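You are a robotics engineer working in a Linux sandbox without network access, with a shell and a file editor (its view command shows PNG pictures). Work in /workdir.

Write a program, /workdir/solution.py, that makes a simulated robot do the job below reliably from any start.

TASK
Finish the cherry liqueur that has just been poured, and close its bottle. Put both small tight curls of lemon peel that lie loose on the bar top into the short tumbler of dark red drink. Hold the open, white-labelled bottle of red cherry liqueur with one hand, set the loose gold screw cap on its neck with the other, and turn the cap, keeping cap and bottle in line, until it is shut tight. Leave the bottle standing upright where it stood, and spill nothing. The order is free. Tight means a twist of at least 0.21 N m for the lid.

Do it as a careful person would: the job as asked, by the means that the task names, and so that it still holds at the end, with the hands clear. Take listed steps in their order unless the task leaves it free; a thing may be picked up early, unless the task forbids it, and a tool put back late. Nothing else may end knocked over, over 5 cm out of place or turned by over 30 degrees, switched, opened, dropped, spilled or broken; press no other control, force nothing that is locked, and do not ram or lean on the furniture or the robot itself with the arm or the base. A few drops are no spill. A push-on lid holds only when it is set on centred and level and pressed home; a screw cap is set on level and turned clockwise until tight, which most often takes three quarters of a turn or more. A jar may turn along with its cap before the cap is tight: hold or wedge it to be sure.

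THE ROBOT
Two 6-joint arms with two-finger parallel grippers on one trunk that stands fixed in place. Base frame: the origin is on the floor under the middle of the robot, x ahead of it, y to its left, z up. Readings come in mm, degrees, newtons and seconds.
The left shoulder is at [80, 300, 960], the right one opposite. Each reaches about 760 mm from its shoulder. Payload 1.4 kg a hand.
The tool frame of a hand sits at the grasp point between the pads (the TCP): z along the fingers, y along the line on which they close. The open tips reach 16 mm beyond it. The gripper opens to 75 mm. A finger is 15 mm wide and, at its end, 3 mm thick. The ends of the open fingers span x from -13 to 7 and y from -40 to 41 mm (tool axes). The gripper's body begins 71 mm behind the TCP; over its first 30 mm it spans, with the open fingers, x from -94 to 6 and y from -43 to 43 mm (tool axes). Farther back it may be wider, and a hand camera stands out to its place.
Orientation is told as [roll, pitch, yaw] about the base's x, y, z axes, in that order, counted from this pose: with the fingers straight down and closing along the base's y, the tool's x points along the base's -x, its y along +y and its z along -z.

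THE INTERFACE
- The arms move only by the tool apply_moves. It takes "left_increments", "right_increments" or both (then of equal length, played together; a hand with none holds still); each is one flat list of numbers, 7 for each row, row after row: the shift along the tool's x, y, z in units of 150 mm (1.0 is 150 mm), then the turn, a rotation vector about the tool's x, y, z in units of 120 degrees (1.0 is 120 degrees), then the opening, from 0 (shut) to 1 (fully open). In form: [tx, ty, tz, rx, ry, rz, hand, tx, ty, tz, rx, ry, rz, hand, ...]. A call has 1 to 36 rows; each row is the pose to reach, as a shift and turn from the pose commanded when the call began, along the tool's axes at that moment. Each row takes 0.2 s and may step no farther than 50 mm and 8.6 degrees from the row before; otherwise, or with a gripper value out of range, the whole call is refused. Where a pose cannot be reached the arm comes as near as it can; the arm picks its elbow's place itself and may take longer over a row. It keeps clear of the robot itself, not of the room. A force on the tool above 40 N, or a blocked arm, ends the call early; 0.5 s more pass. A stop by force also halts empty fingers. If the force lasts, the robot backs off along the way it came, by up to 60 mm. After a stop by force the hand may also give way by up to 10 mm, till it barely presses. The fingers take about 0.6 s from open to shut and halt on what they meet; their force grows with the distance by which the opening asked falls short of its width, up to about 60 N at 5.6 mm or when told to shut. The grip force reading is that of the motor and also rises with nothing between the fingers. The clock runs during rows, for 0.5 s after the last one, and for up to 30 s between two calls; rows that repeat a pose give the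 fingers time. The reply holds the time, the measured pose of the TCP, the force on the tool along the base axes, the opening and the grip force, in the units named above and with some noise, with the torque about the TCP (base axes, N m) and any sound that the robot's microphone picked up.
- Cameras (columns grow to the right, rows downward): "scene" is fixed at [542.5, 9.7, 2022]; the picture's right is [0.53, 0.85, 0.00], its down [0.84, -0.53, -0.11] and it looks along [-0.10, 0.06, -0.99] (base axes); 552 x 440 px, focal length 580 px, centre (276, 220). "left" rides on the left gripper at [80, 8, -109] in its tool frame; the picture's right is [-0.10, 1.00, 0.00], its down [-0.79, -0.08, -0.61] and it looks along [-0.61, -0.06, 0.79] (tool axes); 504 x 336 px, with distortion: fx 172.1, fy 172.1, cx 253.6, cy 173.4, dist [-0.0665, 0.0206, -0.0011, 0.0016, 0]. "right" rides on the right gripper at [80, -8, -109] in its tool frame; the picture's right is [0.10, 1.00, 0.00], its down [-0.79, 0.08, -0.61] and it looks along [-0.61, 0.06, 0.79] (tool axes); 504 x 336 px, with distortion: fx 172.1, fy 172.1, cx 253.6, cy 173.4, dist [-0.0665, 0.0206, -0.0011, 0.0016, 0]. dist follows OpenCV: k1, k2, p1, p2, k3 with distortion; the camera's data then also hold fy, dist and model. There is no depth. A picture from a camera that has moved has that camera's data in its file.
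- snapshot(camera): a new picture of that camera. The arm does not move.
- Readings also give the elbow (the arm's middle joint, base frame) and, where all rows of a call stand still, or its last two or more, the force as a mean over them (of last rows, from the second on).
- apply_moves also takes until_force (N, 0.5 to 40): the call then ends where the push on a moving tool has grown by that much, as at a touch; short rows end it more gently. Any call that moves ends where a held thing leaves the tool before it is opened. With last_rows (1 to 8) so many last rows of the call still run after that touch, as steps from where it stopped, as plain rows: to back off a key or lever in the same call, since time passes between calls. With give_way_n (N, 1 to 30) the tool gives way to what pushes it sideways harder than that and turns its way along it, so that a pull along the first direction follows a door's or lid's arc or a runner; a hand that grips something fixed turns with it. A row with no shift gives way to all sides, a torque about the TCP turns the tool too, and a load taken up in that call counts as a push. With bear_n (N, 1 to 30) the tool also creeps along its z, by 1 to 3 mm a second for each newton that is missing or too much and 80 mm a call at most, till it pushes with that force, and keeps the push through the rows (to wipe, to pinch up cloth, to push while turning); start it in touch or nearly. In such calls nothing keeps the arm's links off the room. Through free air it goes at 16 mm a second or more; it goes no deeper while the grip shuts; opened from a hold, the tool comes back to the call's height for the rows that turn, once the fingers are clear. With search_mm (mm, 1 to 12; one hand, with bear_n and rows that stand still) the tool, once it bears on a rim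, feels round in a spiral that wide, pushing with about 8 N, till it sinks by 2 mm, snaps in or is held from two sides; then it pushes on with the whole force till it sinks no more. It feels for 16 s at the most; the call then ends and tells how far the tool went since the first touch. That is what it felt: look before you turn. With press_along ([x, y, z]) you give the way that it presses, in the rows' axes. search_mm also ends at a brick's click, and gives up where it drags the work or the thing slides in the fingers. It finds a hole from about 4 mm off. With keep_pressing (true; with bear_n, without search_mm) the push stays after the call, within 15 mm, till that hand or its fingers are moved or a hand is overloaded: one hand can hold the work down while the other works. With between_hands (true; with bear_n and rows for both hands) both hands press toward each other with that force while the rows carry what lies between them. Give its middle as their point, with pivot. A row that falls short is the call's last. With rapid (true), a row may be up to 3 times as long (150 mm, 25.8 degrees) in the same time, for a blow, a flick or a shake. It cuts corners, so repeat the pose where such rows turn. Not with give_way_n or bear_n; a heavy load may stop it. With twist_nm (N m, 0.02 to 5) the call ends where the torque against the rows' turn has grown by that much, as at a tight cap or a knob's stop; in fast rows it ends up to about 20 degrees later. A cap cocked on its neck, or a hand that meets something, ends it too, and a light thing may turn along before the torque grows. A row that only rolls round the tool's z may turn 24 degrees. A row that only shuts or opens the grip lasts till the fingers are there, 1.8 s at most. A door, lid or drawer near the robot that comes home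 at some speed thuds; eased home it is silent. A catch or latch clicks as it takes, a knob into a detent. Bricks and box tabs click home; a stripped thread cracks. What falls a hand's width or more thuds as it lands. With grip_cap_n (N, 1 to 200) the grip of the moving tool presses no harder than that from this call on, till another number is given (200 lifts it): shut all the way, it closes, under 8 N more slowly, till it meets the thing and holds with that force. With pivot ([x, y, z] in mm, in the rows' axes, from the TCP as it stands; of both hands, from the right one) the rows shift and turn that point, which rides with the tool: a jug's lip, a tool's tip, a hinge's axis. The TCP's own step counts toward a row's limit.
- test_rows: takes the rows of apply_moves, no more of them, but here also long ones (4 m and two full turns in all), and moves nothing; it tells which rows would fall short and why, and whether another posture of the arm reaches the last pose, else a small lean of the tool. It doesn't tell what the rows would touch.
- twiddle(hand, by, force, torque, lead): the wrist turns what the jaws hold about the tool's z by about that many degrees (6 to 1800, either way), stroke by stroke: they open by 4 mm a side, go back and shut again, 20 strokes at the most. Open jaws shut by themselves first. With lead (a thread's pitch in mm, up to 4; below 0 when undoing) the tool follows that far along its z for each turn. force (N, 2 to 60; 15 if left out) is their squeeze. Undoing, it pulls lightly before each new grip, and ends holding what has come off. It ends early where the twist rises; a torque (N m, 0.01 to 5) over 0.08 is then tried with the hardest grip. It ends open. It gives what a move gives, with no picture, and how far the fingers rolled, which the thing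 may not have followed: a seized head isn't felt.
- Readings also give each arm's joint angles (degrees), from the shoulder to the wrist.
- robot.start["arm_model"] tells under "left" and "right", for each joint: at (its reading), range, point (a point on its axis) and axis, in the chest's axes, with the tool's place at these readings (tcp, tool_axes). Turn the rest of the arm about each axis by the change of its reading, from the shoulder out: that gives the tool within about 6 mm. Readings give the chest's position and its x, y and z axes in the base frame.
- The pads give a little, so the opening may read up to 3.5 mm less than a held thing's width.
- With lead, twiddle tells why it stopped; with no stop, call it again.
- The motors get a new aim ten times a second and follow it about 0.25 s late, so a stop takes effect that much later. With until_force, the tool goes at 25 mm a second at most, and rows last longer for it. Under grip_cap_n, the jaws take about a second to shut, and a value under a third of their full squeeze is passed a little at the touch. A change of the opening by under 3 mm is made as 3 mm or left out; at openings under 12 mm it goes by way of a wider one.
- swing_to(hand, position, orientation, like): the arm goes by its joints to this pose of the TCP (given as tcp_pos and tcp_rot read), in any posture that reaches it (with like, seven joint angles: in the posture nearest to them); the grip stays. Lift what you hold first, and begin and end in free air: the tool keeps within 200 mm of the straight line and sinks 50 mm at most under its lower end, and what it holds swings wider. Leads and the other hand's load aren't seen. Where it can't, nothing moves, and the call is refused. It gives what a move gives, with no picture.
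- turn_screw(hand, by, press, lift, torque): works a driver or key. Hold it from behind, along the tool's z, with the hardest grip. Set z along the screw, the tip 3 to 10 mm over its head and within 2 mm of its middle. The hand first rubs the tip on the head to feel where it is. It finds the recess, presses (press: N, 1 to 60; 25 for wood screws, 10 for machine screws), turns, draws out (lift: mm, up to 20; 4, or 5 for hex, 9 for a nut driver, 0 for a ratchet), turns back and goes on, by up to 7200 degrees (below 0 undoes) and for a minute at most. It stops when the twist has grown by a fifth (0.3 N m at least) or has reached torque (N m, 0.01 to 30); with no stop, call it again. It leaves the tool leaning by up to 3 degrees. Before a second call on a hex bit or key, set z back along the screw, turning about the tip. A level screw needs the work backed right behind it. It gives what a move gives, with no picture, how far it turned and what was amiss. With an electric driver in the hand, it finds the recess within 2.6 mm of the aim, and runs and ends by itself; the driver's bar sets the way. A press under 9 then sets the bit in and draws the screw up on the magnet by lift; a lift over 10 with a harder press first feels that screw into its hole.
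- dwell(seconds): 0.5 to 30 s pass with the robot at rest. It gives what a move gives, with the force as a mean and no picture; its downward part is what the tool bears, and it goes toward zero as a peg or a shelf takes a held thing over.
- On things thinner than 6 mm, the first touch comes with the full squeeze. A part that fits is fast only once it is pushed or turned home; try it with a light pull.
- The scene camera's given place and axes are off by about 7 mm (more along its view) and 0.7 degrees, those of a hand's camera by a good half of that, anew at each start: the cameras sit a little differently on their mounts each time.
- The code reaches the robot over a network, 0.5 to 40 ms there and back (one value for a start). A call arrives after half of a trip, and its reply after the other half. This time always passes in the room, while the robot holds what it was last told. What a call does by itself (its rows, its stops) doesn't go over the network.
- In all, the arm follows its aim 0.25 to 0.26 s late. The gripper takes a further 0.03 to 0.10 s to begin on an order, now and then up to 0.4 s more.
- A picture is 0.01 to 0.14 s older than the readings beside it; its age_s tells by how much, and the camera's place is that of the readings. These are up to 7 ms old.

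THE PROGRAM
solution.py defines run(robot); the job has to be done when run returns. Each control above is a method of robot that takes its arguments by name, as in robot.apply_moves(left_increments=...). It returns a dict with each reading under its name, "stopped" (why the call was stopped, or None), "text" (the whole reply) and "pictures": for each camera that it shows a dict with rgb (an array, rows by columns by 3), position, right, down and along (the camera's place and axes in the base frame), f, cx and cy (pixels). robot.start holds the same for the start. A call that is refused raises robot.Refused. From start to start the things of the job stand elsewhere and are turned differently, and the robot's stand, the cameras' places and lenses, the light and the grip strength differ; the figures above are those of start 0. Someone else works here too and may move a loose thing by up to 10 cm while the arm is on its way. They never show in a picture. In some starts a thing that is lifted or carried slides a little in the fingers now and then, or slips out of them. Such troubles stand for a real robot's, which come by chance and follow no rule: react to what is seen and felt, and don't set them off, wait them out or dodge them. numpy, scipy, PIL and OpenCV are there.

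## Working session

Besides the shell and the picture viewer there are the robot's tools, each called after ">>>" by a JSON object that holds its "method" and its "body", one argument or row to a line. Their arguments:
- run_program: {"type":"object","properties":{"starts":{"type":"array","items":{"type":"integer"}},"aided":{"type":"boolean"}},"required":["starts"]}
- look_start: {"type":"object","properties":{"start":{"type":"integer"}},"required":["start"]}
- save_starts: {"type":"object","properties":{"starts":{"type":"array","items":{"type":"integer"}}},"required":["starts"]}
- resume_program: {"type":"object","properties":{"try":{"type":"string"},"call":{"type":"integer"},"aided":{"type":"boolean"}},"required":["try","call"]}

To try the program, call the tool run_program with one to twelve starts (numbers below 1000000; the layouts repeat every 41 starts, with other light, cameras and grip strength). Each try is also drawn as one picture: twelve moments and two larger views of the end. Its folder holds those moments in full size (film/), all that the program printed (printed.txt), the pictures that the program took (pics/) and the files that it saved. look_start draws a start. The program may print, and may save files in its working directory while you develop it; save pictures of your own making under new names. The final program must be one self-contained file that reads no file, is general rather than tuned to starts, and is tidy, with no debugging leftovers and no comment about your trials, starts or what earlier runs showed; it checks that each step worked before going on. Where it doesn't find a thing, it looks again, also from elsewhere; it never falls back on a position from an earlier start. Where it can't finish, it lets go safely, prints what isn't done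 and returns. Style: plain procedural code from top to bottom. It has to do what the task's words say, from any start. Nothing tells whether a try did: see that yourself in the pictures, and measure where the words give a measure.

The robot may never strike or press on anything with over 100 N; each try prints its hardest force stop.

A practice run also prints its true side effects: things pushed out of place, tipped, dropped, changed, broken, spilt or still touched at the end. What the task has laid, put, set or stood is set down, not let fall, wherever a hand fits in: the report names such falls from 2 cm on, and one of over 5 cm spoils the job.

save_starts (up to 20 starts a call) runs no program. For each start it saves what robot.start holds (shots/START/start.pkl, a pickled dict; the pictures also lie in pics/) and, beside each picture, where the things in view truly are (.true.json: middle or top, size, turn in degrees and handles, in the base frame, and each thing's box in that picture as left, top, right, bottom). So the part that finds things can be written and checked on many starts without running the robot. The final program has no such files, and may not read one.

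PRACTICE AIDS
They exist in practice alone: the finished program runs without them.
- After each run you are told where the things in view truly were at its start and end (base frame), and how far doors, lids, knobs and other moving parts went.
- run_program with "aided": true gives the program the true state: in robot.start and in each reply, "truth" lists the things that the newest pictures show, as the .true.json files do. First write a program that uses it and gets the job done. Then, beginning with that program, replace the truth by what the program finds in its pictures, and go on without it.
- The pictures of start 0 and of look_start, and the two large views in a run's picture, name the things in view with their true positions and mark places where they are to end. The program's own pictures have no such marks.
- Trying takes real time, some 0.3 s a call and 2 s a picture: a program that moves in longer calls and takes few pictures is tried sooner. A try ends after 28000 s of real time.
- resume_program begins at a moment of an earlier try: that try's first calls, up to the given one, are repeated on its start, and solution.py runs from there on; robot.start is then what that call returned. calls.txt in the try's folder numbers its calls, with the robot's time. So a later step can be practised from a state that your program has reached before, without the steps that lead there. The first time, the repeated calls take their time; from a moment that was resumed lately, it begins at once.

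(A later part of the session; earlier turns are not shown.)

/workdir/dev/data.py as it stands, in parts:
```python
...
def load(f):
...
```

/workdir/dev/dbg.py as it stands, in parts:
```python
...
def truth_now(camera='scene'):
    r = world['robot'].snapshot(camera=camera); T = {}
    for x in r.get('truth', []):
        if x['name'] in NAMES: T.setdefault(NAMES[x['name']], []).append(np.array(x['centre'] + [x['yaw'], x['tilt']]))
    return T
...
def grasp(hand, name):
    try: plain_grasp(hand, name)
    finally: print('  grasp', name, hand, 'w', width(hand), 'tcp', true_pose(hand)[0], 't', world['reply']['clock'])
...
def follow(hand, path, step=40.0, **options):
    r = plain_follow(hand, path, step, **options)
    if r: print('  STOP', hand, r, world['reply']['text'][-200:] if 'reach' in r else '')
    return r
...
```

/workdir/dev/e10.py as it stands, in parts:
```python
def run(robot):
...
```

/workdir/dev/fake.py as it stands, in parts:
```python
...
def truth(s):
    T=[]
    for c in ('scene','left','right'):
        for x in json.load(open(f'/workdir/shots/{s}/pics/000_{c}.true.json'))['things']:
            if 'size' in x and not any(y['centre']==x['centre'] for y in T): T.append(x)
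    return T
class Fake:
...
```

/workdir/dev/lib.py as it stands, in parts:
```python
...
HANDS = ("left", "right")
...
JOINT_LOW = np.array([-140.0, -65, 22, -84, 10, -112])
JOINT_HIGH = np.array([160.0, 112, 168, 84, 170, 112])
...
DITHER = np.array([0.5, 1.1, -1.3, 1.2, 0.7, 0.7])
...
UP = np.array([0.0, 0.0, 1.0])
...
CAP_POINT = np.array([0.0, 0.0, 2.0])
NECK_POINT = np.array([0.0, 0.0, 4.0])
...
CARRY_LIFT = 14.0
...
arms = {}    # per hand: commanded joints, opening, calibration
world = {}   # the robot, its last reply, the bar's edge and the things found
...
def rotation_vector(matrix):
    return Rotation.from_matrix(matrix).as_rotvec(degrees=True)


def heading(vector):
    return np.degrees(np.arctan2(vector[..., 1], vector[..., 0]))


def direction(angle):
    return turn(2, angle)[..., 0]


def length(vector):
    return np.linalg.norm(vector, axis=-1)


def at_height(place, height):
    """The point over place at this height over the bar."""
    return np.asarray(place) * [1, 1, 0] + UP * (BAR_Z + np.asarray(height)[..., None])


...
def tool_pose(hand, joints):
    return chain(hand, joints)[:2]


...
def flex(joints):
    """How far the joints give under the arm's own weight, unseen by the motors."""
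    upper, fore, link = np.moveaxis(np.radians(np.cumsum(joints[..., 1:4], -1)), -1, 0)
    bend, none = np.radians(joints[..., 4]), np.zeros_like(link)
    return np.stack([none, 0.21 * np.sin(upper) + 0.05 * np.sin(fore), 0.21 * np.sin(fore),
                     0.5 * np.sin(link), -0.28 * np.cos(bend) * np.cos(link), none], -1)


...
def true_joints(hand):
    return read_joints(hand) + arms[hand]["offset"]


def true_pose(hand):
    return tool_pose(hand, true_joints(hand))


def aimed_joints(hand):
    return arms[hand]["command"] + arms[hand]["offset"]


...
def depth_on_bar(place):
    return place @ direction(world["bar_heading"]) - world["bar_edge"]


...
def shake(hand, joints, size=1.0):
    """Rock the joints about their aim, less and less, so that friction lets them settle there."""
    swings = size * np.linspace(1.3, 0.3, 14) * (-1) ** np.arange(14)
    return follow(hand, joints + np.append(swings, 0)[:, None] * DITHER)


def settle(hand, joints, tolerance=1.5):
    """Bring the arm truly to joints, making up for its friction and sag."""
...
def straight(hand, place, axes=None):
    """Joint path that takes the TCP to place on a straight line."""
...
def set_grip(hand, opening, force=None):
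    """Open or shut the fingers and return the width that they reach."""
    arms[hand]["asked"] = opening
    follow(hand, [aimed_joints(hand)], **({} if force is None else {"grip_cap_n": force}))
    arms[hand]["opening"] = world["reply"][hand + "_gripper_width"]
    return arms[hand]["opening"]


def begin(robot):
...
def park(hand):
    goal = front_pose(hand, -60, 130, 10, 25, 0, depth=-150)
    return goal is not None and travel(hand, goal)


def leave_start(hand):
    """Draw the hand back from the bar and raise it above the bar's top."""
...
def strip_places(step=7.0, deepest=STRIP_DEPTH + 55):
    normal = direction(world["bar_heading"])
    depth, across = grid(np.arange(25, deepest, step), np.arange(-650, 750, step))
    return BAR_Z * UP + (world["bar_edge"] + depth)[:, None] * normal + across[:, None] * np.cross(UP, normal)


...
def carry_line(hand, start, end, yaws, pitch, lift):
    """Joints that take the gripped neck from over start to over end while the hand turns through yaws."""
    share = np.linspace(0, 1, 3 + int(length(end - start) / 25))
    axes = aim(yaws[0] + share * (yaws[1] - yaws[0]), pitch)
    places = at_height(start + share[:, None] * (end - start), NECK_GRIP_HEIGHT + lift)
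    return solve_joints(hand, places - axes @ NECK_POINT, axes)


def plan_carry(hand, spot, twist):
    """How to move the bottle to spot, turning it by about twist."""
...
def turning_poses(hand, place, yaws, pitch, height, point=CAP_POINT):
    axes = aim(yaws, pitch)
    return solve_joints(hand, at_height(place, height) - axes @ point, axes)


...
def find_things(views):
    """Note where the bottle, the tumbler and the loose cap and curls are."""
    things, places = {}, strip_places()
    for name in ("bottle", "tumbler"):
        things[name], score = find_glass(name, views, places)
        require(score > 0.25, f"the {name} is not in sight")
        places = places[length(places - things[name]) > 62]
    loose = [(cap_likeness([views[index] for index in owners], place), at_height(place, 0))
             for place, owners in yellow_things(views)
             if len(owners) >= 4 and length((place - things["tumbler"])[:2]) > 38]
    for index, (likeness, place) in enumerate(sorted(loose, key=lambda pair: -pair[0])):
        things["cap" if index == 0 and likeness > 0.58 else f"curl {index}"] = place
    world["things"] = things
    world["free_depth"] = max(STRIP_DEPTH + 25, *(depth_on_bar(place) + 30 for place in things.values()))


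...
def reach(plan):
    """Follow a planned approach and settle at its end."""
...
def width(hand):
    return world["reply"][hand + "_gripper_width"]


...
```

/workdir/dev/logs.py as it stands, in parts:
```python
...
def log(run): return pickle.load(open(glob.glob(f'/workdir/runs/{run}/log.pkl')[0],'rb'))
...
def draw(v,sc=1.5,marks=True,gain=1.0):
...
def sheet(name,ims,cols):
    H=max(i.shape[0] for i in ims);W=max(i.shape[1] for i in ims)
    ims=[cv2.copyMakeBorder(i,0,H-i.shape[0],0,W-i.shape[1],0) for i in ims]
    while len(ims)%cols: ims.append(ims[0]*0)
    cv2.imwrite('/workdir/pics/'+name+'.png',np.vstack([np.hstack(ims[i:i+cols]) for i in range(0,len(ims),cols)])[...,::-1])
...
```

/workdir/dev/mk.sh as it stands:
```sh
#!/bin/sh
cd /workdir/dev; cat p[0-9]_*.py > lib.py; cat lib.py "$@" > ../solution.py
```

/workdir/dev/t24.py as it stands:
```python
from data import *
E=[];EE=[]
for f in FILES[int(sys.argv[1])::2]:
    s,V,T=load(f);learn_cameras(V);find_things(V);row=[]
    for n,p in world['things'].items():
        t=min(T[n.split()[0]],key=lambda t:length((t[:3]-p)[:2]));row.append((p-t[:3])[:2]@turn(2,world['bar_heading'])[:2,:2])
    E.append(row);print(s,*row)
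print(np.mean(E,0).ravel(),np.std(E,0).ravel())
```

```bash
cd /workdir/dev; python3 - <<'E'
s=open('p7_look.py').read()
s=s.replace("things, places = {}, strip_places()","things, places = world[\"things\"], strip_places()")
s=s.replace('''    for index, (likeness, place) in enumerate(sorted(loose, key=lambda pair: -pair[0])):''','''    things = {name: things[name] for name in ("bottle", "tumbler")}
    for index, (likeness, place) in enumerate(sorted(loose, key=lambda pair: -pair[0])):''')
open('p7_look.py','w').write(s)
E
sh mk.sh dbg.py e10.py; python3 t24.py 0 | head -3
cat > mock.py <<'E'
"""kinematic mock: runs the program's logic with perfect perception"""
import lib,json,pickle,sys,time
from lib import *
from fake import truth,Fake
np.set_printoptions(suppress=True,precision=0,linewidth=200)
def layout(s):
    T=truth(s)
    for s2 in (s+41,s+82,s+123):
        try: T+=[x for x in truth(s2) if not any(x['centre']==y['centre'] for y in T)]
        except FileNotFoundError: pass
    dr=[x for x in json.load(open(f'/workdir/shots/{s}/pics/000_scene.true.json'))['things'] if 'drawer' in x['name']]
    edge=np.array(dr[0]['handles'][0])@-np.array(dr[0]['axis'])+25;R={};k=1
    for x in T:
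        n={'liqueur bottle':'bottle','tumbler':'tumbler','lid':'cap','lemon twist':'curl'}.get(x['name'])
        if n=='curl': n+=' %d'%k;k+=1
        if n: R[n]=np.array(x['centre'],float)
    if 'cap' not in R: R['cap']=np.array([edge+120,250,931])
    R['bottle'][2]=920+190
    return 45.0 if s==25 else 0.0,edge,R
class Mock(Fake):
    Refused=ValueError
    def __init__(s,n):
        Fake.__init__(s,n);s.head,s.edge,s.T=layout(n);s.held={};s.gap=(99,'');s.twist=0;s.floor=0
    def apply_moves(s,left_increments=None,right_increments=None,**k):
        h='left' if left_increments is not None else 'right';inc=np.reshape(left_increments or right_increments,(-1,7))
        assert len(inc)<=36 and np.isfinite(inc).all()
        d=np.diff(np.vstack([np.zeros(7),inc]),axis=0);assert length(d[:,:3]).max()*150<=50 and length(d[:,3:6]).max()*120<=8.7,d
        n0=len(s.log);R0=true_pose(h)[1];r=Fake.apply_moves(s,left_increments,right_increments);r['text']='';r['stopped']=None;r['clock']=s.rows*.2+s.calls*.5
        Q=np.array([q for _,q in s.log[n0:]]);assert ((Q>JOINT_LOW-4)&(Q<JOINT_HIGH+4)).all(),Q
        p,R=tool_pose(h,Q[-1]+flex(Q[-1]));r[h+'_moment']=np.zeros(3)
        if inc[-1,6]>0: s.held.pop(h,None)
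        elif h not in s.held:
            n=min(s.T,key=lambda n:length(s.T[n]-p))
            if length(s.T[n]-p)<15: s.held[h]=n,(s.T[n]-p)@R
        if h in s.held:
            n,o=s.held[h];s.T[n]=p+R@o;r[h+'_gripper_width']={'bottle':24,'cap':31}.get(n,20)
            s.floor+=int((depth_on_bar(tool_pose(h,Q)[0])<10).sum())
            if n=='cap' and length((s.T[n]-s.T['bottle'])[:2])<3 and s.T[n][2]<920+255:
                s.twist-=heading((R@R0.T)[:,0])
                if s.twist>300 and k.get('twist_nm'): r['stopped']='twist';r['text']='twist'
                r[h+'_moment']=np.array([0,0,.4 if s.twist>300 else .1])
        return r
def install(r):
    def refresh(*a):
        world['things']={n:at_height(p,0) for n,p in r.T.items() if n in('bottle','tumbler') or (p[2]<945 and length((p-r.T['tumbler'])[:2])>40)}
        world['free_depth']=max(305,*(depth_on_bar(p)+30 for p in world['things'].values()))
    lib.find_bar=lambda v:(r.head,r.edge);lib.learn_cameras=lambda v:None;lib.find_things=refresh
    lib.take_view=lambda c:{'camera':c}
    lib.locate=lambda name,*a:world['things'][name]
E
cat > t32.py <<'E'
from mock import *
src=open('e10.py').read()
for s in map(int,sys.argv[1:]):
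    r=Mock(s);install(r)
    def start_up(robot):
        begin(robot);world['bar_heading'],world['bar_edge']=r.head,r.edge
        for hand in HANDS: leave_start(hand); park(hand)
        lib.find_things()
    lib.start_up=start_up;lib.truth_now=lambda:r.T;lib.tv=lambda *a:{'truth':{k:[v] for k,v in r.T.items()}}
    exec(src,lib.__dict__);lib.run(r)
E
python3 t32.py 0 1
```

```text
0 [ 3.2 -1.1] [ 4.  -3.5] [5.7 1.8] [ 3.3 -1. ] [ 2.1 -1. ]
25 [ 2.2 -0.3] [ 0.1 -0.3] [6.2 5.2] [-0.7 -1.2] [0.4 1.6]
10 [ 2.3 -0.9] [-2.6 -1.4] [ 2.4 -0. ] [-0.8  1.1] [-0.3 -0.6]
{'curl 1': array([ 639.,  -68., 1019.]), 'tumbler': array([639., -68., 966.]), 'curl 2': array([ 639.,  -68., 1019.]), 'bottle': array([ 554.,   59., 1110.]), 'cap': array([500., 250., 931.])}
left 80 [554.  59. 920.] {'tumbler': array([639., -68., 920.]), 'bottle': array([554.,  59., 920.]), 'cap': array([500., 250., 920.])}
[435. 230. 931.] [435. 230. 920.]
[ -1. -76.]
hover -76.00590039860487 cap [ 554.   59. 1197.] bottle [ 554.   59. 1110.] neck est [ 554.   59. 1110.] cap in hand [ 0. -0.  2.]
hover -1.0059003986048687 cap [ 554.   59. 1197.] bottle [ 554.   59. 1110.] neck est [ 554.   59. 1110.] cap in hand [ 0. -0.  2.]
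down [ 552.   59. 1165.] [array([ 554.,   59., 1165.])] [array([ 554.,   59., 1110.])]
{'curl 1': array([ 740.,   -7., 1026.]), 'tumbler': array([740.,  -7., 966.]), 'curl 2': array([ 740.,   -7., 1026.]), 'bottle': array([ 668.,  123., 1110.]), 'cap': array([600., 300., 931.])}
left 80 [600. 150. 920.] {'tumbler': array([740.,  -7., 920.]), 'bottle': array([668., 123., 920.]), 'cap': array([600., 300., 920.])}
[ 600.  150. 1110.]
[535. 310. 931.] [535. 310. 920.]
[  4. -66.]
hover -65.5242243383647 cap [ 600.  150. 1197.] bottle [ 600.  150. 1110.] neck est [ 600.  150. 1110.] cap in hand [0. 0. 2.]
hover 4.475775661635298 cap [ 600.  150. 1197.] bottle [ 600.  150. 1110.] neck est [ 600.  150. 1110.] cap in hand [0. 0. 2.]
down [ 598.  150. 1165.] [array([ 600.,  150., 1165.])] [array([ 600.,  150., 1110.])]
```

>>> {"method": "run_program", "body": {
  "starts": [0,1],
  "aided": true
}}

```text
start 0: the program ran to its end; ended at 261 s after 131 calls; force stops 0; side effects: liqueur bottle is still touched; liqueur bottle/cap is still touched; picture: runs/019_start0/film.png
truly, at the start (base frame, mm): lemon twist middle [514.0, -29.0, 928.0], turned -52.0 degrees; tumbler middle [639.0, -68.0, 966.0], turned 12.0 degrees; lemon twist middle [450.0, 137.0, 928.0], turned -115.0 degrees; liqueur bottle middle [554.0, 59.0, 1046.0], turned 72.0 degrees; lid middle [500.0, 250.0, 931.0], turned 90.0 degrees; middle bar drawer middle [553.0, -200.0, 771.0], slid to 0.0 (shut 0.0, open 320.0); left bar drawer middle [553.0, 490.0, 771.0], slid to 0.0 (shut 0.0, open 320.0); lemon juice bottle middle [720.0, -406.0, 1014.0], turned 100.0 degrees
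truly, at the end (base frame, mm): lemon twist middle [626.0, -88.0, 940.0], turned -31.0 degrees; tumbler middle [639.0, -68.0, 966.0], turned 12.0 degrees; lemon twist middle [645.0, -55.0, 940.0], turned 61.0 degrees; liqueur bottle middle [553.0, 59.0, 1047.0], turned 71.0 degrees; lid middle [558.0, 62.0, 1185.0], turned 96.0 degrees; lemon reamer middle [755.0, 325.0, 951.0], turned -90.0 degrees; lemon middle [865.0, 194.0, 953.0]; lemon middle [888.0, 145.0, 951.0]; lemon dish middle [880.0, 170.0, 939.0], turned 90.0 degrees; gin bottle middle [780.0, -245.0, 1072.0], turned 60.0 degrees; middle bar drawer middle [553.0, -200.0, 771.0], slid to 0.0 (shut 0.0, open 320.0); cocktail glass middle [944.0, -94.0, 979.0], turned 90.0 degrees
truly, parts that move: middle bar drawer slides from 0 (shut) to 320 (open) mm: 0 at the start, 0 to 0 on the way, 0 at the end; left bar drawer slides from 0 (shut) to 320 (open) mm: 0 at the start, 0 to 0 on the way, 0 at the end; lemon juice bottle stopper turns from 0 (shut) to 180 (open) degrees: -157.3 at the start, -157.3 to -157.3 on the way, -157.3 at the end; lemon juice bottle lever turns from 0 (shut) to 135 (open) degrees: 24.3 at the start, 24.3 to 24.3 on the way, 24.3 at the end; lemon juice bottle bail turns from 0 (shut) to 170 (open) degrees: 168.1 at the start, 168.1 to 168.1 on the way, 168.1 at the end; honey syrup bottle lever turns from 0 (shut) to 135 (open) degrees: 25 at the start, 25 to 25 on the way, 25 at the end; honey syrup bottle bail turns from 0 (shut) to 170 (open) degrees: 160.2 at the start, 160.2 to 160.2 on the way, 160.2 at the end; empty swing-top bottle lever turns from 0 (shut) to 135 (open) degrees: -0 at the start, -0 to -0 on the way, -0 at the end
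  locate curl 1 right err [1.2 0.6] old [2.2 0.1]
  grasp curl 1 right w 23.0 tcp [512.1 -30.4 936.7] t 62.9
  locate tumbler right err [-3.5 -5.6] old [ 3.1 -2.6]
  locate curl 2 right err [1.9 0.7] old [2.1 0. ]
  grasp curl 2 right w 15.1 tcp [449.  135.1 938. ] t 112.4
  locate tumbler right err [-1.3 -2.7] old [-3.5 -5.6]
{'curl': [array([626., -88., 940., -31.,  65.]), array([645., -55., 940.,  61.,   7.])], 'tumbler': [array([639., -68., 966.,  12.,   0.])], 'bottle': [array([ 554.,   59., 1046.,   72.,    0.])], 'cap': [array([500., 250., 931.,  90.,   0.])]}
left 80 [558.1  59.2 920. ] {'bottle': array([558.1,  59.2, 920. ]), 'tumbler': array([637.7, -70.7, 920. ]), 'cap': array([504.5, 252.2, 920. ])}
  locate cap left err [-1.4  0.5] old [4.5 2.2]
  grasp cap left w 30.7 tcp [494.9 250.9 939.7] t 160.0
[array([438., 268., 931.,  92.,   0.])] [435.7 268.9 920. ]
  locate bottle right err [1.3 5.8] old [4.1 0.2]
  grasp bottle right w 26.4 tcp [ 555.5   61.  1108.7] t 194.8
  locate cap left err [-1.5  1.1] old [-2.3  0.9]
  grasp cap left w 30.7 tcp [436.  269.3 932.1] t 213.4
[ -1. -76.]
hover -76.01415812898627 cap [ 558.   65. 1195.   21.    1.] bottle [ 554.   59. 1046.   71.    0.] neck est [ 556.6   64.3 1109.4] cap in hand [1.  1.4 1.5]
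hover -1.0141581289862636 cap [ 557.   62. 1194.   96.    1.] bottle [ 554.   59. 1046.   71.    0.] neck est [ 556.6   64.3 1109.4] cap in hand [ 0.1 -2.2  1.5]
down [ 556.2   63.  1184.7] [array([ 558.,   62., 1185.,   96.,    3.])] [array([ 553.,   59., 1047.,   71.,    0.])]

start 1: the program crashed; ended at 184 s after 97 calls; force stops 0; side effects: liqueur bottle is still touched; picture: runs/019_start1/film.png
truly, at the start (base frame, mm): lemon twist middle [571.0, -168.0, 928.0], turned -95.0 degrees; tumbler middle [740.0, -7.0, 966.0], turned 16.0 degrees; lemon twist middle [542.0, -75.0, 928.0], turned -40.0 degrees; liqueur bottle middle [668.0, 123.0, 1046.0], turned -35.0 degrees; lid middle [600.0, 300.0, 931.0], turned 90.0 degrees; middle bar drawer middle [653.0, -150.0, 771.0], slid to 0.0 (shut 0.0, open 320.0); left bar drawer middle [653.0, 540.0, 771.0], slid to 0.0 (shut 0.0, open 320.0); lemon juice bottle middle [820.0, -356.0, 1014.0], turned 100.0 degrees; lemon juice bottle stopper middle [821.0, -320.0, 1029.0], turned to -157.3 degrees (shut 0.0, open 180.0)
truly, at the end (base frame, mm): tumbler middle [740.0, -7.0, 966.0], turned 16.0 degrees; liqueur bottle middle [594.0, 148.0, 1047.0], turned -33.0 degrees; lid middle [600.0, 300.0, 931.0], turned 90.0 degrees; lemon reamer middle [855.0, 375.0, 951.0], turned -90.0 degrees; lemon middle [965.0, 244.0, 953.0]; lemon middle [988.0, 195.0, 951.0]; lemon dish middle [980.0, 220.0, 939.0], turned 90.0 degrees
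truly, parts that move: middle bar drawer slides from 0 (shut) to 320 (open) mm: 0 at the start, 0 to 0 on the way, 0 at the end; left bar drawer slides from 0 (shut) to 320 (open) mm: 0 at the start, 0 to 0 on the way, 0 at the end; lemon juice bottle stopper turns from 0 (shut) to 180 (open) degrees: -157.3 at the start, -157.3 to -157.3 on the way, -157.3 at the end; lemon juice bottle bail turns from 0 (shut) to 170 (open) degrees: 168.1 at the start, 168.1 to 168.1 on the way, 168.1 at the end; lemon juice bottle lever turns from 0 (shut) to 135 (open) degrees: 24.3 at the start, 24.3 to 24.3 on the way, 24.3 at the end; honey syrup bottle lever turns from 0 (shut) to 135 (open) degrees: 25 at the start, 25 to 25 on the way, 25 at the end; honey syrup bottle bail turns from 0 (shut) to 170 (open) degrees: 160.2 at the start, 160.2 to 160.2 on the way, 160.2 at the end; honey syrup bottle stopper turns from 0 (shut) to 180 (open) degrees: -63.8 at the start, -63.8 to -63.8 on the way, -63.8 at the end
  locate curl 1 right err [-1.1  0.2] old [-0.8 -1.2]
  grasp curl 1 right w 32.5 tcp [ 565.8 -168.5  937.2] t 59.2
  locate tumbler right err [-2.7 -2.8] old [-3. -2.]
  locate curl 2 right err [-1.9  0.5] old [-1.5 -1.1]
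  grasp curl 2 right w 22.6 tcp [536.4 -75.6 936.1] t 99.5
  locate tumbler right err [-8.2 -6.8] old [-2.7 -2.8]
{'curl': [array([736.,   8., 940., -75., 125.]), array([726., -25., 940., -29.,  41.])], 'tumbler': [array([740.,  -7., 966.,  16.,   0.])], 'bottle': [array([ 668.,  123., 1046.,  -35.,    0.])], 'cap': [array([600., 300., 931.,  90.,   0.])]}
left 80 [597.7 147.2 920. ] {'bottle': array([669.1, 120.5, 920. ]), 'tumbler': array([731.8, -13.8, 920. ]), 'cap': array([605. , 299.6, 920. ])}
  locate bottle left err [-1.5 -1.8] old [ 1.1 -2.5]
  grasp bottle left w 26.0 tcp [ 663.   123.2 1111.1] t 154.2
  STOP left stopped in row 15 (left hand): the arm was blocked; the commanded pose is now the measured one 
Traceback (most recent call last):
  File "solution.py", line 1337, in run
    carry_bottle(st['place'], 0); print(truth_now()['bottle'])
    ~~~~~~~~~~~~^^^^^^^^^^^^^^^^
  File "solution.py", line 1269, in carry_bottle
    bear(hand, line[-1], 3)
    ~~~~^^^^^^^^^^^^^^^^^^^
  File "solution.py", line 1246, in bear
    require(not stopped, f"the {hand} hand was stopped: {stopped}")
    ~~~~~~~^^^^^^^^^^^^^^^^^^^^^^^^^^^^^^^^^^^^^^^^^^^^^^^^^^^^^^^^
  File "solution.py", line 1034, in require
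    raise RuntimeError(trouble)
RuntimeError: the left hand was stopped: stopped in row 15 (left hand): the arm was blocked; the commanded pose is now the measured one
```

```bash
cd /workdir/dev; python3 - <<'E'
from logs import *
A=log('019_start0');B=log('019_start1')
V=[v for v in A if v['tag'] in('hover',)]+[v for v in A+B if v['tag']=='look bottle']
sheet('a',[draw(v,1.4) for v in V],2)
E
tail -12 ../runs/019_start1/calls.txt | cut -c1-220
```

```text
86 154.2 s apply_moves
87 157.8 s apply_moves
88 161.3 s apply_moves
89 164.8 s apply_moves
90 168.4 s apply_moves
91 171.9 s apply_moves
92 175.5 s apply_moves
93 176.6 s apply_moves
94 177.7 s apply_moves
95 178.7 s apply_moves
96 179.6 s apply_moves
97 183.6 s apply_moves
```

View /workdir/pics/a.png

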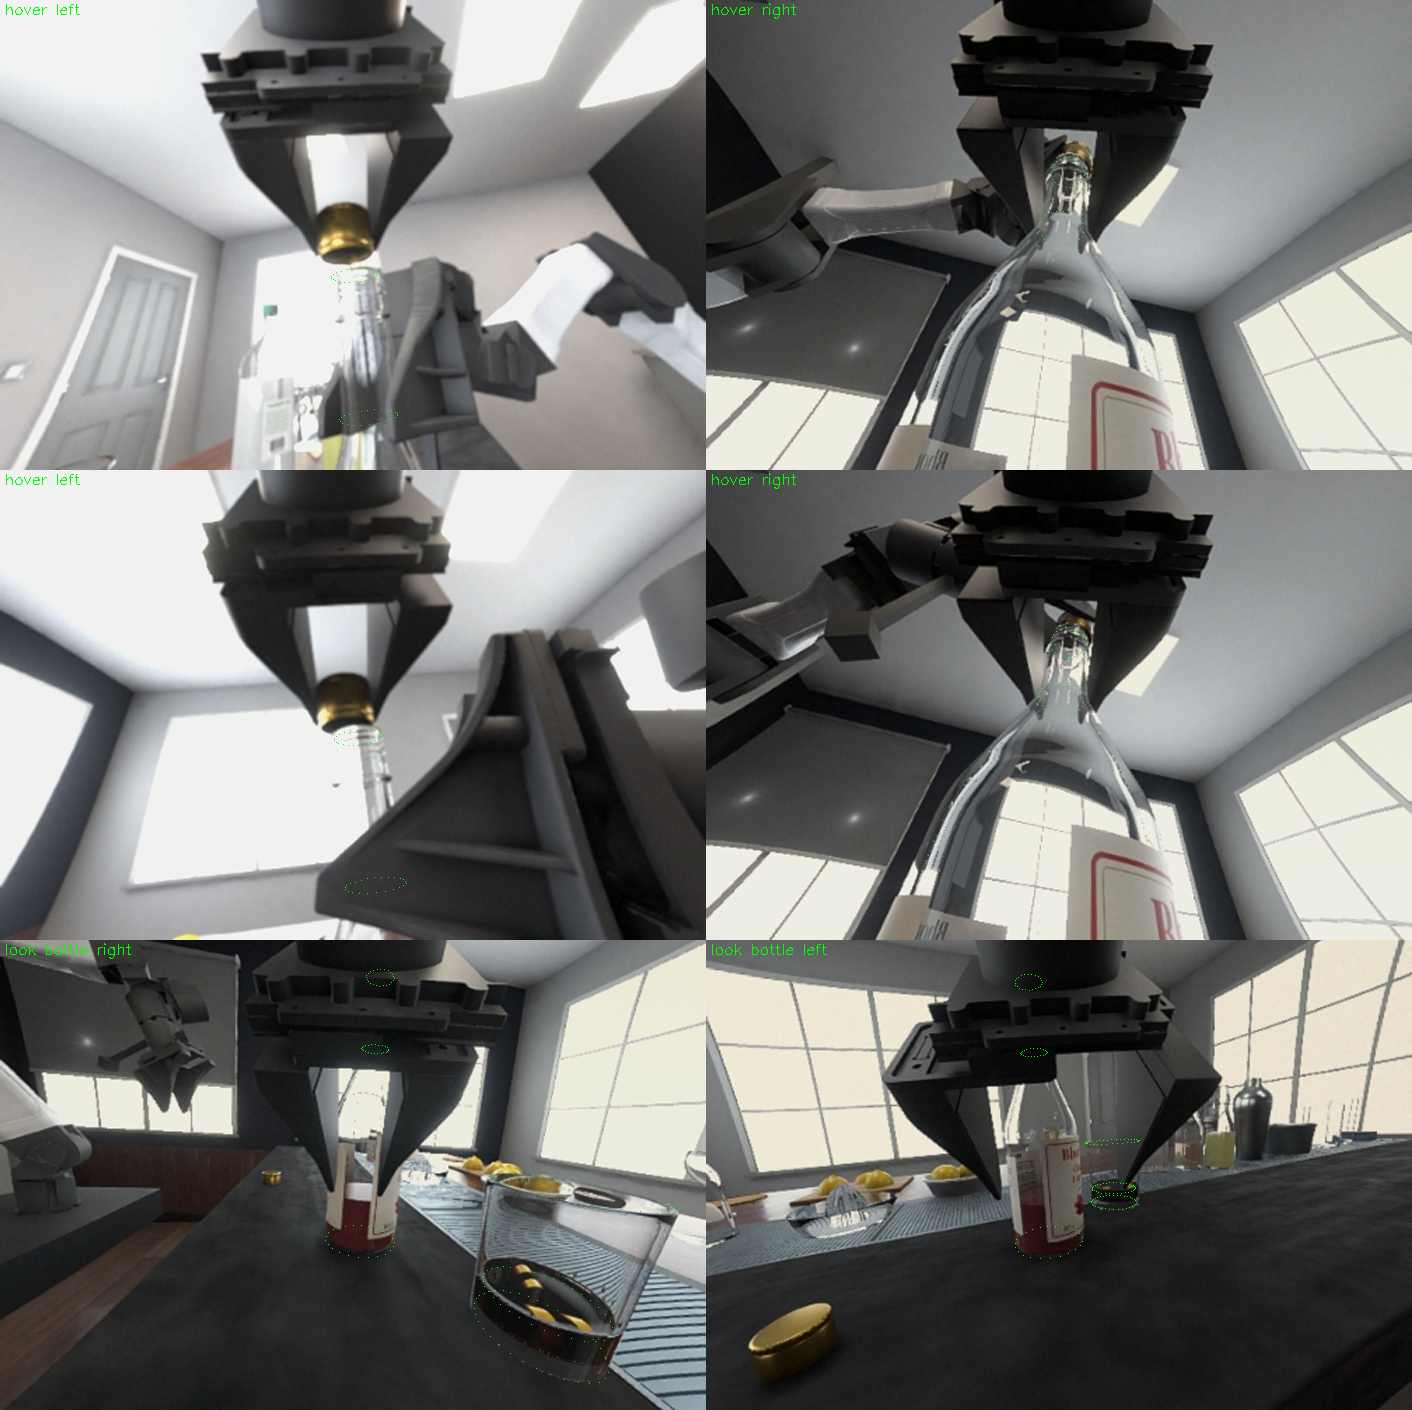

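```bash
cd /workdir/dev; tail -16 ../runs/019_start0/calls.txt | tr '\n' ';'; cat >> dbg.py <<'E'
def resume(robot, run, index):
    a, w = pickle.load(open(f'/workdir/runs/{run}/log.pkl', 'rb'))[index]['state']
    arms.update(a); world.update(w, robot=robot); world['reply'] = robot.dwell(seconds=0.5)
E
cat > e11.py <<'E'
def run(robot):
    resume(robot, '019_start0', -2)
    h, o, pitch, yaw = 'left', 'right', 80, -1.0
    p, R = true_pose(o); neck = p + R @ NECK_POINT
    def capz(): p, R = true_pose(h); return (p + R @ CAP_POINT)
    def pose(place, z): return turning_poses(h, place, yaw, pitch, z)
    def top():
        T = truth_now(); b = T['bottle'][0]; return T['cap'][0], b
    c, b = top(); bias = (c[:3] - capz()) * [1, 1, 0]; print('bias', bias)
    for k, (off, push) in enumerate([((0, 0), 8), ((3, 0), 8), ((0, 3), 8), ((-4, -3), 8), ((5, -3), 8), ((-3, 5), 8), ((3, 0), 14), ((-4, -3), 14), ((5, -3), 14), ((-3, 5), 14)]):
        c, b = top(); place = at_height(b[:3], 0) - bias + [*off, 0]
        settle(h, pose(place, 272), 1.0); trim = aimed_joints(h) - pose(place, 272)
        zs = np.linspace(272, 264 - push, 20); sw = (-1) ** np.arange(36)[:, None] * DITHER
        follow(h, pose(place, zs) + trim + 0.6 * sw[:20]); out = [capz() - at_height(place, 0)]
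        for lap in range(4):
            if out[-1][2] < 260.5: break
            s = (np.arange(36) + 36 * lap + 1) / 36; r = 3.6 * np.sqrt(s) + 1.2 * s; a = 560 * s ** 0.75
            follow(h, pose(place + r[:, None] * direction(a), 264 - push) + trim + 0.6 * sw); out.append(capz() - at_height(place, 0))
        c, b = top(); print(off, push, *out, 'truth', c - [b[0], b[1], 920, 0, 0], b[[0, 1, 4]])
        nudge = straight(h, tool_pose(h, aimed_joints(h))[0] + UP * (push + 14)); follow(h, nudge, 3); shake(h, aimed_joints(h))
E
sh mk.sh dbg.py e11.py
```

```text
116 228.1 s apply_moves;117 231.6 s apply_moves;118 233.7 s apply_moves;119 237.3 s apply_moves;120 240.8 s apply_moves;121 240.8 s snapshot;122 240.9 s snapshot;123 244.4 s apply_moves;124 248.0 s apply_moves;125 251.5 s apply_moves;126 255.0 s apply_moves;127 255.1 s snapshot;128 255.1 s snapshot;129 257.7 s apply_moves;130 261.2 s apply_moves;131 261.2 s snapshot;
```

>>> {"method": "resume_program", "body": {
  "try": "runs/019_start0",
  "call": 128,
  "aided": true
}}

```text
start 0: the program ran to its end; ended at 641 s after 103 calls; force stops 0; side effects: liqueur bottle is still touched; liqueur bottle/cap is still touched; picture: runs/020_start0/film.png
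truly, at the start (base frame, mm): lemon twist middle [514.0, -29.0, 928.0], turned -52.0 degrees; tumbler middle [639.0, -68.0, 966.0], turned 12.0 degrees; lemon twist middle [450.0, 137.0, 928.0], turned -115.0 degrees; liqueur bottle middle [554.0, 59.0, 1046.0], turned 72.0 degrees; lid middle [500.0, 250.0, 931.0], turned 90.0 degrees; middle bar drawer middle [553.0, -200.0, 771.0], slid to 0.0 (shut 0.0, open 320.0); left bar drawer middle [553.0, 490.0, 771.0], slid to 0.0 (shut 0.0, open 320.0); lemon juice bottle middle [720.0, -406.0, 1014.0], turned 100.0 degrees
truly, at the end (base frame, mm): lemon twist middle [626.0, -88.0, 940.0], turned -31.0 degrees; tumbler middle [639.0, -68.0, 966.0], turned 12.0 degrees; lemon twist middle [645.0, -55.0, 940.0], turned 61.0 degrees; liqueur bottle middle [545.0, 67.0, 1047.0], turned 69.0 degrees; lid middle [539.0, 66.0, 1198.0], turned 97.0 degrees; lemon reamer middle [755.0, 325.0, 951.0], turned -90.0 degrees; lemon middle [865.0, 194.0, 953.0]; lemon middle [888.0, 145.0, 951.0]; lemon dish middle [880.0, 170.0, 939.0], turned 90.0 degrees; gin bottle middle [780.0, -245.0, 1072.0], turned 60.0 degrees; middle bar drawer middle [553.0, -200.0, 771.0], slid to 0.0 (shut 0.0, open 320.0); cocktail glass middle [944.0, -94.0, 979.0], turned 90.0 degrees
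truly, parts that move: middle bar drawer slides from 0 (shut) to 320 (open) mm: 0 at the start, 0 to 0 on the way, 0 at the end; left bar drawer slides from 0 (shut) to 320 (open) mm: 0 at the start, 0 to 0 on the way, 0 at the end
bias [-0.7 -2.1 -0. ]
(0, 0) 8 [  1.2   1.1 264.8] [ -2.4  -1.8 252.9] truth [ -1.   0. 252.  96.   0.] [553.  59.   0.]
(3, 0) 8 [  2.8   0.1 264.9] [ -2.2   0.2 264.6] [ -5.5  -0.3 264.4] [ -6.3  -0.6 255.1] truth [ -1.   1. 254.  96.   0.] [552.  59.   1.]
(0, 3) 8 [  1.2   0.5 264.5] [ -2.6   0.3 264.5] [ -3.8  -2.3 256.7] truth [ -2.   1. 256.  96.   0.] [552.  59.   1.]
(-4, -3) 8 [  1.6   0.7 264.8] [ -2.3   0.5 264.4] [ -2.3   1.2 256. ] truth [ -3.  -1. 255.  97.   0.] [550.  60.   1.]
(5, -3) 8 [  1.    0.4 265. ] [ -2.1   0.1 265.4] [ -6.1   0.2 263.2] [ -7.3   0.2 257.4] truth [ -1.  -1. 257.  96.   0.] [552.  59.   0.]
(-3, 5) 8 [  2.1   0.1 264.6] [ -1.5   0.8 264.7] [ -3.6  -3.6 256.4] truth [ -4.   1. 256.  96.   0.] [551.  60.   1.]
(3, 0) 14 [ -0.2  -0.6 264.7] [ -3.8  -0.1 264.6] [ -5.7  -1.4 249.9] truth [ -2.   0. 249.  97.   1.] [552.  59.   1.]
(-4, -3) 14 [  2.3  -0.5 265. ] [ -1.9   0.  264.3] [ -2.7   2.3 263.8] [ -3.4   3.5 250. ] truth [ -4.   2. 249.  98.   2.] [550.  60.   2.]
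(5, -3) 14 [  2.2   1.3 265.9] [ -1.7   0.2 265.8] [ -4.7   0.1 265.5] [ -8.1   1.4 258.3] truth [ -2.   0. 258.  98.   5.] [550.  61.   0.]
(-3, 5) 14 [  1.    0.6 265.1] [ -2.3  -0.2 264.7] [ -5.5   0.7 264.1] [ -6.   -2.7 250.2] truth [ -4.   2. 249.  97.   2.] [547.  63.   2.]
```

```bash
cd /workdir/dev; sed -n '1,9p' ../runs/020_start0/calls.txt | head -2; grep -n "" ../runs/020_start0/calls.txt | sed -n '126,142p' | tr '\n' ';'; cat > e12.py <<'E'
def run(robot):
    resume(robot, '019_start0', -2)
    h, o, pitch, yaw = 'left', 'right', 80, -1.0
    def capz(): p, R = true_pose(h); return (p + R @ CAP_POINT)
    def pose(z, yaw=yaw): return turning_poses(h, place, yaw, pitch, z)
    def top():
        T = truth_now(); b = T['bottle'][0]; return T['cap'][0], b
    place = np.array([555., 61, 920]); push = 7
    settle(h, pose(272), 1.0); trim = aimed_joints(h) - pose(272)
    zs = np.linspace(272, 264 - push, 20); sw = (-1) ** np.arange(36)[:, None] * DITHER
    follow(h, pose(zs) + trim + 0.6 * sw[:20])
    for lap in range(15):
        if capz()[2] < 920 + 260.5: break
        s = (np.arange(12) + 12 * lap + 1) / 36; r = 3.6 * np.sqrt(s) + 1.2 * s; a = 560 * s ** 0.75
        follow(h, turning_poses(h, place + r[:, None] * direction(a), yaw, pitch, 264 - push) + trim + 0.6 * sw[:12])
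    print('laps', lap, capz(), *top())
    shake(h, pose(243) + trim); print('pressed', capz(), *top())
    np.set_printoptions(precision=2)
    for k, force in enumerate((20, 20, 20, 20, 20, 35, 60)):
        for y in np.arange(-16, -77, -15.):
            follow(h, pose(245, np.linspace(y + 15, y, 5)[1:]) + trim); r = world['reply']
            c, b = top(); print(k, 'yaw %.0f' % heading(true_pose(h)[1][:, 2]), 'at', (capz() - place).round(), 'M %.2f %.2f' % (r[h + '_moment'][2], r[o + '_moment'][2]), 'w', width(h), 'cap', *(c - [b[0], b[1], 920, b[3], 0]).astype(int), 'b', *b[[0, 1, 3, 4]].astype(int))
            if r[h + '_moment'][2] > 0.022 * force: break
        set_grip(h, 46); follow(h, pose(249, np.linspace(y, -1, 8))); settle(h, pose(248)); trim = aimed_joints(h) - pose(248); set_grip(h, 0, force)
E
sh mk.sh dbg.py e12.py
```

```text
1 1.5 s apply_moves
2 2.8 s apply_moves
126:126 255.0 s apply_moves;127:127 255.1 s snapshot;128:128 255.1 s snapshot;129:129 256.1 s dwell;130:130 256.2 s snapshot;131:131 256.2 s snapshot;132:132 259.7 s apply_moves;133:133 263.2 s apply_moves;134:134 267.8 s apply_moves;135:135 275.5 s apply_moves;136:136 275.5 s snapshot;137:137 277.7 s apply_moves;138:138 281.2 s apply_moves;139:139 281.2 s snapshot;140:140 284.7 s apply_moves;141:141 288.3 s apply_moves;142:142 291.8 s apply_moves;
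```

>>> {"method": "resume_program", "body": {
  "try": "runs/019_start0",
  "call": 128,
  "aided": true
}}

```text
start 0: the program ran to its end; ended at 428 s after 116 calls; force stops 0; side effects: liqueur bottle is still touched; liqueur bottle/cap is still touched; picture: runs/021_start0/film.png
truly, at the start (base frame, mm): lemon twist middle [514.0, -29.0, 928.0], turned -52.0 degrees; tumbler middle [639.0, -68.0, 966.0], turned 12.0 degrees; lemon twist middle [450.0, 137.0, 928.0], turned -115.0 degrees; liqueur bottle middle [554.0, 59.0, 1046.0], turned 72.0 degrees; lid middle [500.0, 250.0, 931.0], turned 90.0 degrees; middle bar drawer middle [553.0, -200.0, 771.0], slid to 0.0 (shut 0.0, open 320.0); left bar drawer middle [553.0, 490.0, 771.0], slid to 0.0 (shut 0.0, open 320.0); lemon juice bottle middle [720.0, -406.0, 1014.0], turned 100.0 degrees
truly, at the end (base frame, mm): lemon twist middle [626.0, -88.0, 940.0], turned -31.0 degrees; tumbler middle [639.0, -68.0, 966.0], turned 12.0 degrees; lemon twist middle [645.0, -55.0, 940.0], turned 61.0 degrees; liqueur bottle middle [550.0, 60.0, 1047.0], turned 59.0 degrees; lid middle [550.0, 60.0, 1166.0], turned 175.0 degrees; lemon reamer middle [755.0, 325.0, 951.0], turned -90.0 degrees; lemon middle [865.0, 194.0, 953.0]; lemon middle [888.0, 145.0, 951.0]; lemon dish middle [880.0, 170.0, 939.0], turned 90.0 degrees; middle bar drawer middle [553.0, -200.0, 771.0], slid to 0.0 (shut 0.0, open 320.0)
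truly, parts that move: middle bar drawer slides from 0 (shut) to 320 (open) mm: 0 at the start, 0 to 0 on the way, 0 at the end; left bar drawer slides from 0 (shut) to 320 (open) mm: 0 at the start, 0 to 0 on the way, 0 at the end
9 71 0
1 yaw -15 at [  1.  -1. 248.] M 0.10 -0.10 w 30.5 cap 0 0 248 -62 0 b 553 59 71 0
1 yaw -31 at [  1.  -2. 247.] M 0.05 -0.11 w 30.5 cap 1 0 247 -78 0 b 553 58 71 0
1 yaw -46 at [ -2.  -2. 247.] M 0.09 -0.04 w 30.5 cap -1 0 247 -93 0 b 553 59 71 0
1 yaw -61 at [ -3.  -3. 247.] M 0.03 -0.09 w 30.5 cap -1 0 247 -108 0 b 553 59 71 0
1 yaw -76 at [ -3.  -3. 246.] M 0.12 0.03 w 30.5 cap -1 0 247 -123 0 b 553 59 71 0
2 yaw -16 at [  1.  -1. 248.] M 0.06 -0.07 w 30.5 cap 0 0 247 -138 0 b 553 59 71 0
2 yaw -31 at [  0.  -2. 248.] M 0.04 -0.03 w 30.5 cap 0 0 247 -153 0 b 553 59 71 0
2 yaw -46 at [ -2.  -2. 248.] M 0.06 -0.08 w 30.5 cap -1 0 246 -168 0 b 553 59 71 0
2 yaw -61 at [ -2.  -3. 247.] M 0.06 0.00 w 30.5 cap -1 0 246 -183 0 b 553 59 71 0
2 yaw -76 at [ -3.  -3. 247.] M 0.06 0.03 w 30.5 cap -1 0 246 -199 0 b 553 59 71 0
3 yaw -16 at [  1.  -1. 248.] M 0.08 0.01 w 30.5 cap 0 0 246 -213 0 b 553 59 71 0
3 yaw -31 at [  1.  -2. 247.] M 0.20 -0.18 w 30.5 cap 0 0 246 -228 0 b 553 59 71 0
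3 yaw -45 at [ -0.  -2. 248.] M 0.33 -0.20 w 30.2 cap 0 1 246 -234 1 b 552 60 70 1
3 yaw -61 at [ -1.  -4. 248.] M 0.24 -0.16 w 29.8 cap -1 2 246 -235 1 b 552 60 70 1
3 yaw -75 at [ -1.  -4. 247.] M 0.40 -0.26 w 30.0 cap 0 2 246 -237 1 b 552 61 66 1
4 yaw -16 at [  4.  -2. 247.] M 0.19 -0.17 w 30.0 cap 1 1 246 -236 1 b 552 59 65 1
4 yaw -30 at [  4.  -2. 248.] M 0.35 -0.23 w 30.0 cap 0 1 246 -238 1 b 551 60 65 1
4 yaw -46 at [  0.  -3. 247.] M 0.30 -0.19 w 29.5 cap -2 2 246 -239 1 b 550 61 66 1
4 yaw -61 at [ -2.  -5. 248.] M 0.19 -0.13 w 29.5 cap -2 2 246 -238 1 b 550 62 65 1
4 yaw -76 at [ -3.  -7. 248.] M 0.26 -0.15 w 29.3 cap -1 3 246 -239 1 b 550 62 65 1
5 yaw -15 at [  4.  -2. 248.] M 0.25 -0.23 w 30.0 cap 1 1 246 -239 1 b 552 59 64 1
5 yaw -30 at [  5.  -3. 249.] M 0.30 -0.27 w 29.8 cap 0 1 246 -239 1 b 551 60 64 1
5 yaw -45 at [  1.  -4. 249.] M 0.32 -0.18 w 29.0 cap -2 2 246 -239 2 b 549 62 65 2
5 yaw -61 at [ -1.  -7. 249.] M 0.18 -0.16 w 29.0 cap -2 3 246 -239 2 b 549 62 65 2
5 yaw -77 at [ -3. -10. 249.] M 0.32 -0.17 w 28.6 cap -1 4 246 -239 2 b 549 62 64 2
6 yaw -14 at [  3.   0. 249.] M 0.49 -0.36 w 30.0 cap 1 1 246 115 1 b 552 60 60 1
6 yaw -30 at [  4.  -2. 249.] M 0.47 -0.45 w 29.5 cap 0 1 246 116 0 b 551 61 59 0
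6 yaw -45 at [  1.  -3. 249.] M 0.47 -0.37 w 29.5 cap 0 2 246 116 1 b 549 62 58 1
6 yaw -60 at [  0.  -7. 249.] M 0.51 -0.36 w 28.8 cap -1 2 246 116 1 b 549 63 58 1
6 yaw -76 at [ -3. -11. 248.] M 0.40 -0.43 w 28.3 cap -1 3 246 116 1 b 549 63 58 1
```

```bash
cd /workdir/dev; sed -n '78,87p' ../runs/019_start1/calls.txt | tr '\n' ';'; cat > e13.py <<'E'
def run(robot):
    resume(robot, '019_start1', -1)
    h = 'left'; spot = np.array([597.7, 147.2, 920.])
    world['things']['bottle'] = np.array([666.5, 121.2, 920])
    plan = plan_carry(h, spot, 0); reach(plan); grasp(h, 'bottle')
    line = carry_line(h, world['things']['bottle'], spot, (plan["yaw"], plan["end_yaw"]), plan["pitch"], CARRY_LIFT)
    goal = line[0]; pull = np.zeros(6); print(goal, world['reply'][h + '_force'])
    for k in range(8):
        s = shake(h, goal + pull); p, R = true_pose(h); pc, Rc = tool_pose(h, goal + pull)
        print(k, 'pull', pull, 'err', p - tool_pose(h, goal)[0], 'lag', (pc - p).round(), length(rotation_vector(R.T @ Rc)).round(1), 'F', world['reply'][h + '_force'], truth_now()['bottle'][0])
        if s: break
        pull = pull + np.clip(goal - true_joints(h), -4, 4)
E
sh mk.sh dbg.py e13.py
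```

```text
78 136.1 s apply_moves;79 136.1 s snapshot;80 137.1 s apply_moves;81 140.4 s apply_moves;82 142.3 s apply_moves;83 145.8 s apply_moves;84 149.4 s apply_moves;85 152.9 s apply_moves;86 154.2 s apply_moves;87 157.8 s apply_moves;
```

>>> {"method": "resume_program", "body": {
  "try": "runs/019_start1",
  "call": 79,
  "aided": true
}}

```text
start 1: the program ran to its end; ended at 177 s after 20 calls; force stops 0; side effects: liqueur bottle is still touched; picture: runs/022_start1/film.png
truly, at the start (base frame, mm): lemon twist middle [571.0, -168.0, 928.0], turned -95.0 degrees; tumbler middle [740.0, -7.0, 966.0], turned 16.0 degrees; lemon twist middle [542.0, -75.0, 928.0], turned -40.0 degrees; liqueur bottle middle [668.0, 123.0, 1046.0], turned -35.0 degrees; lid middle [600.0, 300.0, 931.0], turned 90.0 degrees; middle bar drawer middle [653.0, -150.0, 771.0], slid to 0.0 (shut 0.0, open 320.0); left bar drawer middle [653.0, 540.0, 771.0], slid to 0.0 (shut 0.0, open 320.0); lemon juice bottle middle [820.0, -356.0, 1014.0], turned 100.0 degrees; lemon juice bottle stopper middle [821.0, -320.0, 1029.0], turned to -157.3 degrees (shut 0.0, open 180.0)
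truly, at the end (base frame, mm): tumbler middle [740.0, -7.0, 966.0], turned 16.0 degrees; liqueur bottle middle [667.0, 120.0, 1047.0], turned -33.0 degrees; lid middle [600.0, 300.0, 931.0], turned 90.0 degrees; lemon reamer middle [855.0, 375.0, 951.0], turned -90.0 degrees; lemon middle [965.0, 244.0, 953.0]; lemon middle [988.0, 195.0, 951.0]; lemon dish middle [980.0, 220.0, 939.0], turned 90.0 degrees; gin bottle middle [880.0, -195.0, 1072.0], turned 60.0 degrees; gin bottle cap middle [880.0, -195.0, 1218.0], turned 60.0 degrees; cocktail glass middle [1044.0, -44.0, 979.0], turned 90.0 degrees; middle bar drawer middle [653.0, -150.0, 771.0], slid to 0.0 (shut 0.0, open 320.0)
truly, parts that move: middle bar drawer slides from 0 (shut) to 320 (open) mm: 0 at the start, 0 to 0 on the way, 0 at the end; left bar drawer slides from 0 (shut) to 320 (open) mm: 0 at the start, 0 to 0 on the way, 0 at the end; lemon juice bottle stopper turns from 0 (shut) to 180 (open) degrees: -157.3 at the start, -157.3 to -157.3 on the way, -157.3 at the end; lemon juice bottle bail turns from 0 (shut) to 170 (open) degrees: 168.1 at the start, 168.1 to 168.1 on the way, 168.1 at the end; lemon juice bottle lever turns from 0 (shut) to 135 (open) degrees: 24.3 at the start, 24.3 to 24.3 on the way, 24.3 at the end; honey syrup bottle lever turns from 0 (shut) to 135 (open) degrees: 25 at the start, 25 to 25 on the way, 25 at the end; honey syrup bottle bail turns from 0 (shut) to 170 (open) degrees: 160.2 at the start, 160.2 to 160.2 on the way, 160.2 at the end; honey syrup bottle stopper turns from 0 (shut) to 180 (open) degrees: -63.8 at the start, -63.8 to -63.8 on the way, -63.8 at the end
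  grasp bottle left w 26.0 tcp [ 662.9  123.4 1110.6] t 155.2
[ 16.6  25.9  94.5 -40.4  90.    0. ] [0.9, 0.3, 0.3]
0 pull [0. 0. 0. 0. 0. 0.] err [  1.5   0.1 -11.8] lag [-1. -0. 12.] 1.7 F [2.1, -0.4, -0.7] [ 668.  122. 1047.  -33.    0.]
1 pull [-0.  -0.6 -0.2 -1.  -0.2  0.1] err [  0.2   1.2 -11.5] lag [-2. -1. 23.] 3.3 F [0.1, -0.4, -1.4] [ 667.  123. 1047.  -33.    0.]
2 pull [ 0.1 -0.9 -0.9 -1.5 -0.3 -0. ] err [  0.5  -0.3 -10.8] lag [-3. -1. 34.] 5.3 F [-0.2, -0.3, -3.0] [ 667.  122. 1047.  -32.    0.]
3 pull [ 0.  -1.2 -1.  -3.1 -0.5  0.2] err [  0.1   0.2 -10.2] lag [-4. -1. 44.] 7.0 F [0.5, 0.9, -3.8] [ 667.  122. 1047.  -33.    0.]
4 pull [ 0.1 -1.5 -1.3 -4.2 -0.3  0.3] err [ 0.2 -0.3 -9.8] lag [-5. -0. 54.] 8.6 F [-1.3, 0.9, -6.3] [ 667.  121. 1047.  -33.    0.]
  STOP left stopped in row 15 (left hand): the arm was blocked; the commanded pose is now the measured one 
5 pull [ 0.1 -1.7 -1.6 -5.2 -0.1  0.4] err [  0.6  -1.  -12.4] lag [-7.  1. 66.] 10.3 F [-1.3, 0.9, -1.2] [ 667.  120. 1047.  -33.    0.]
```

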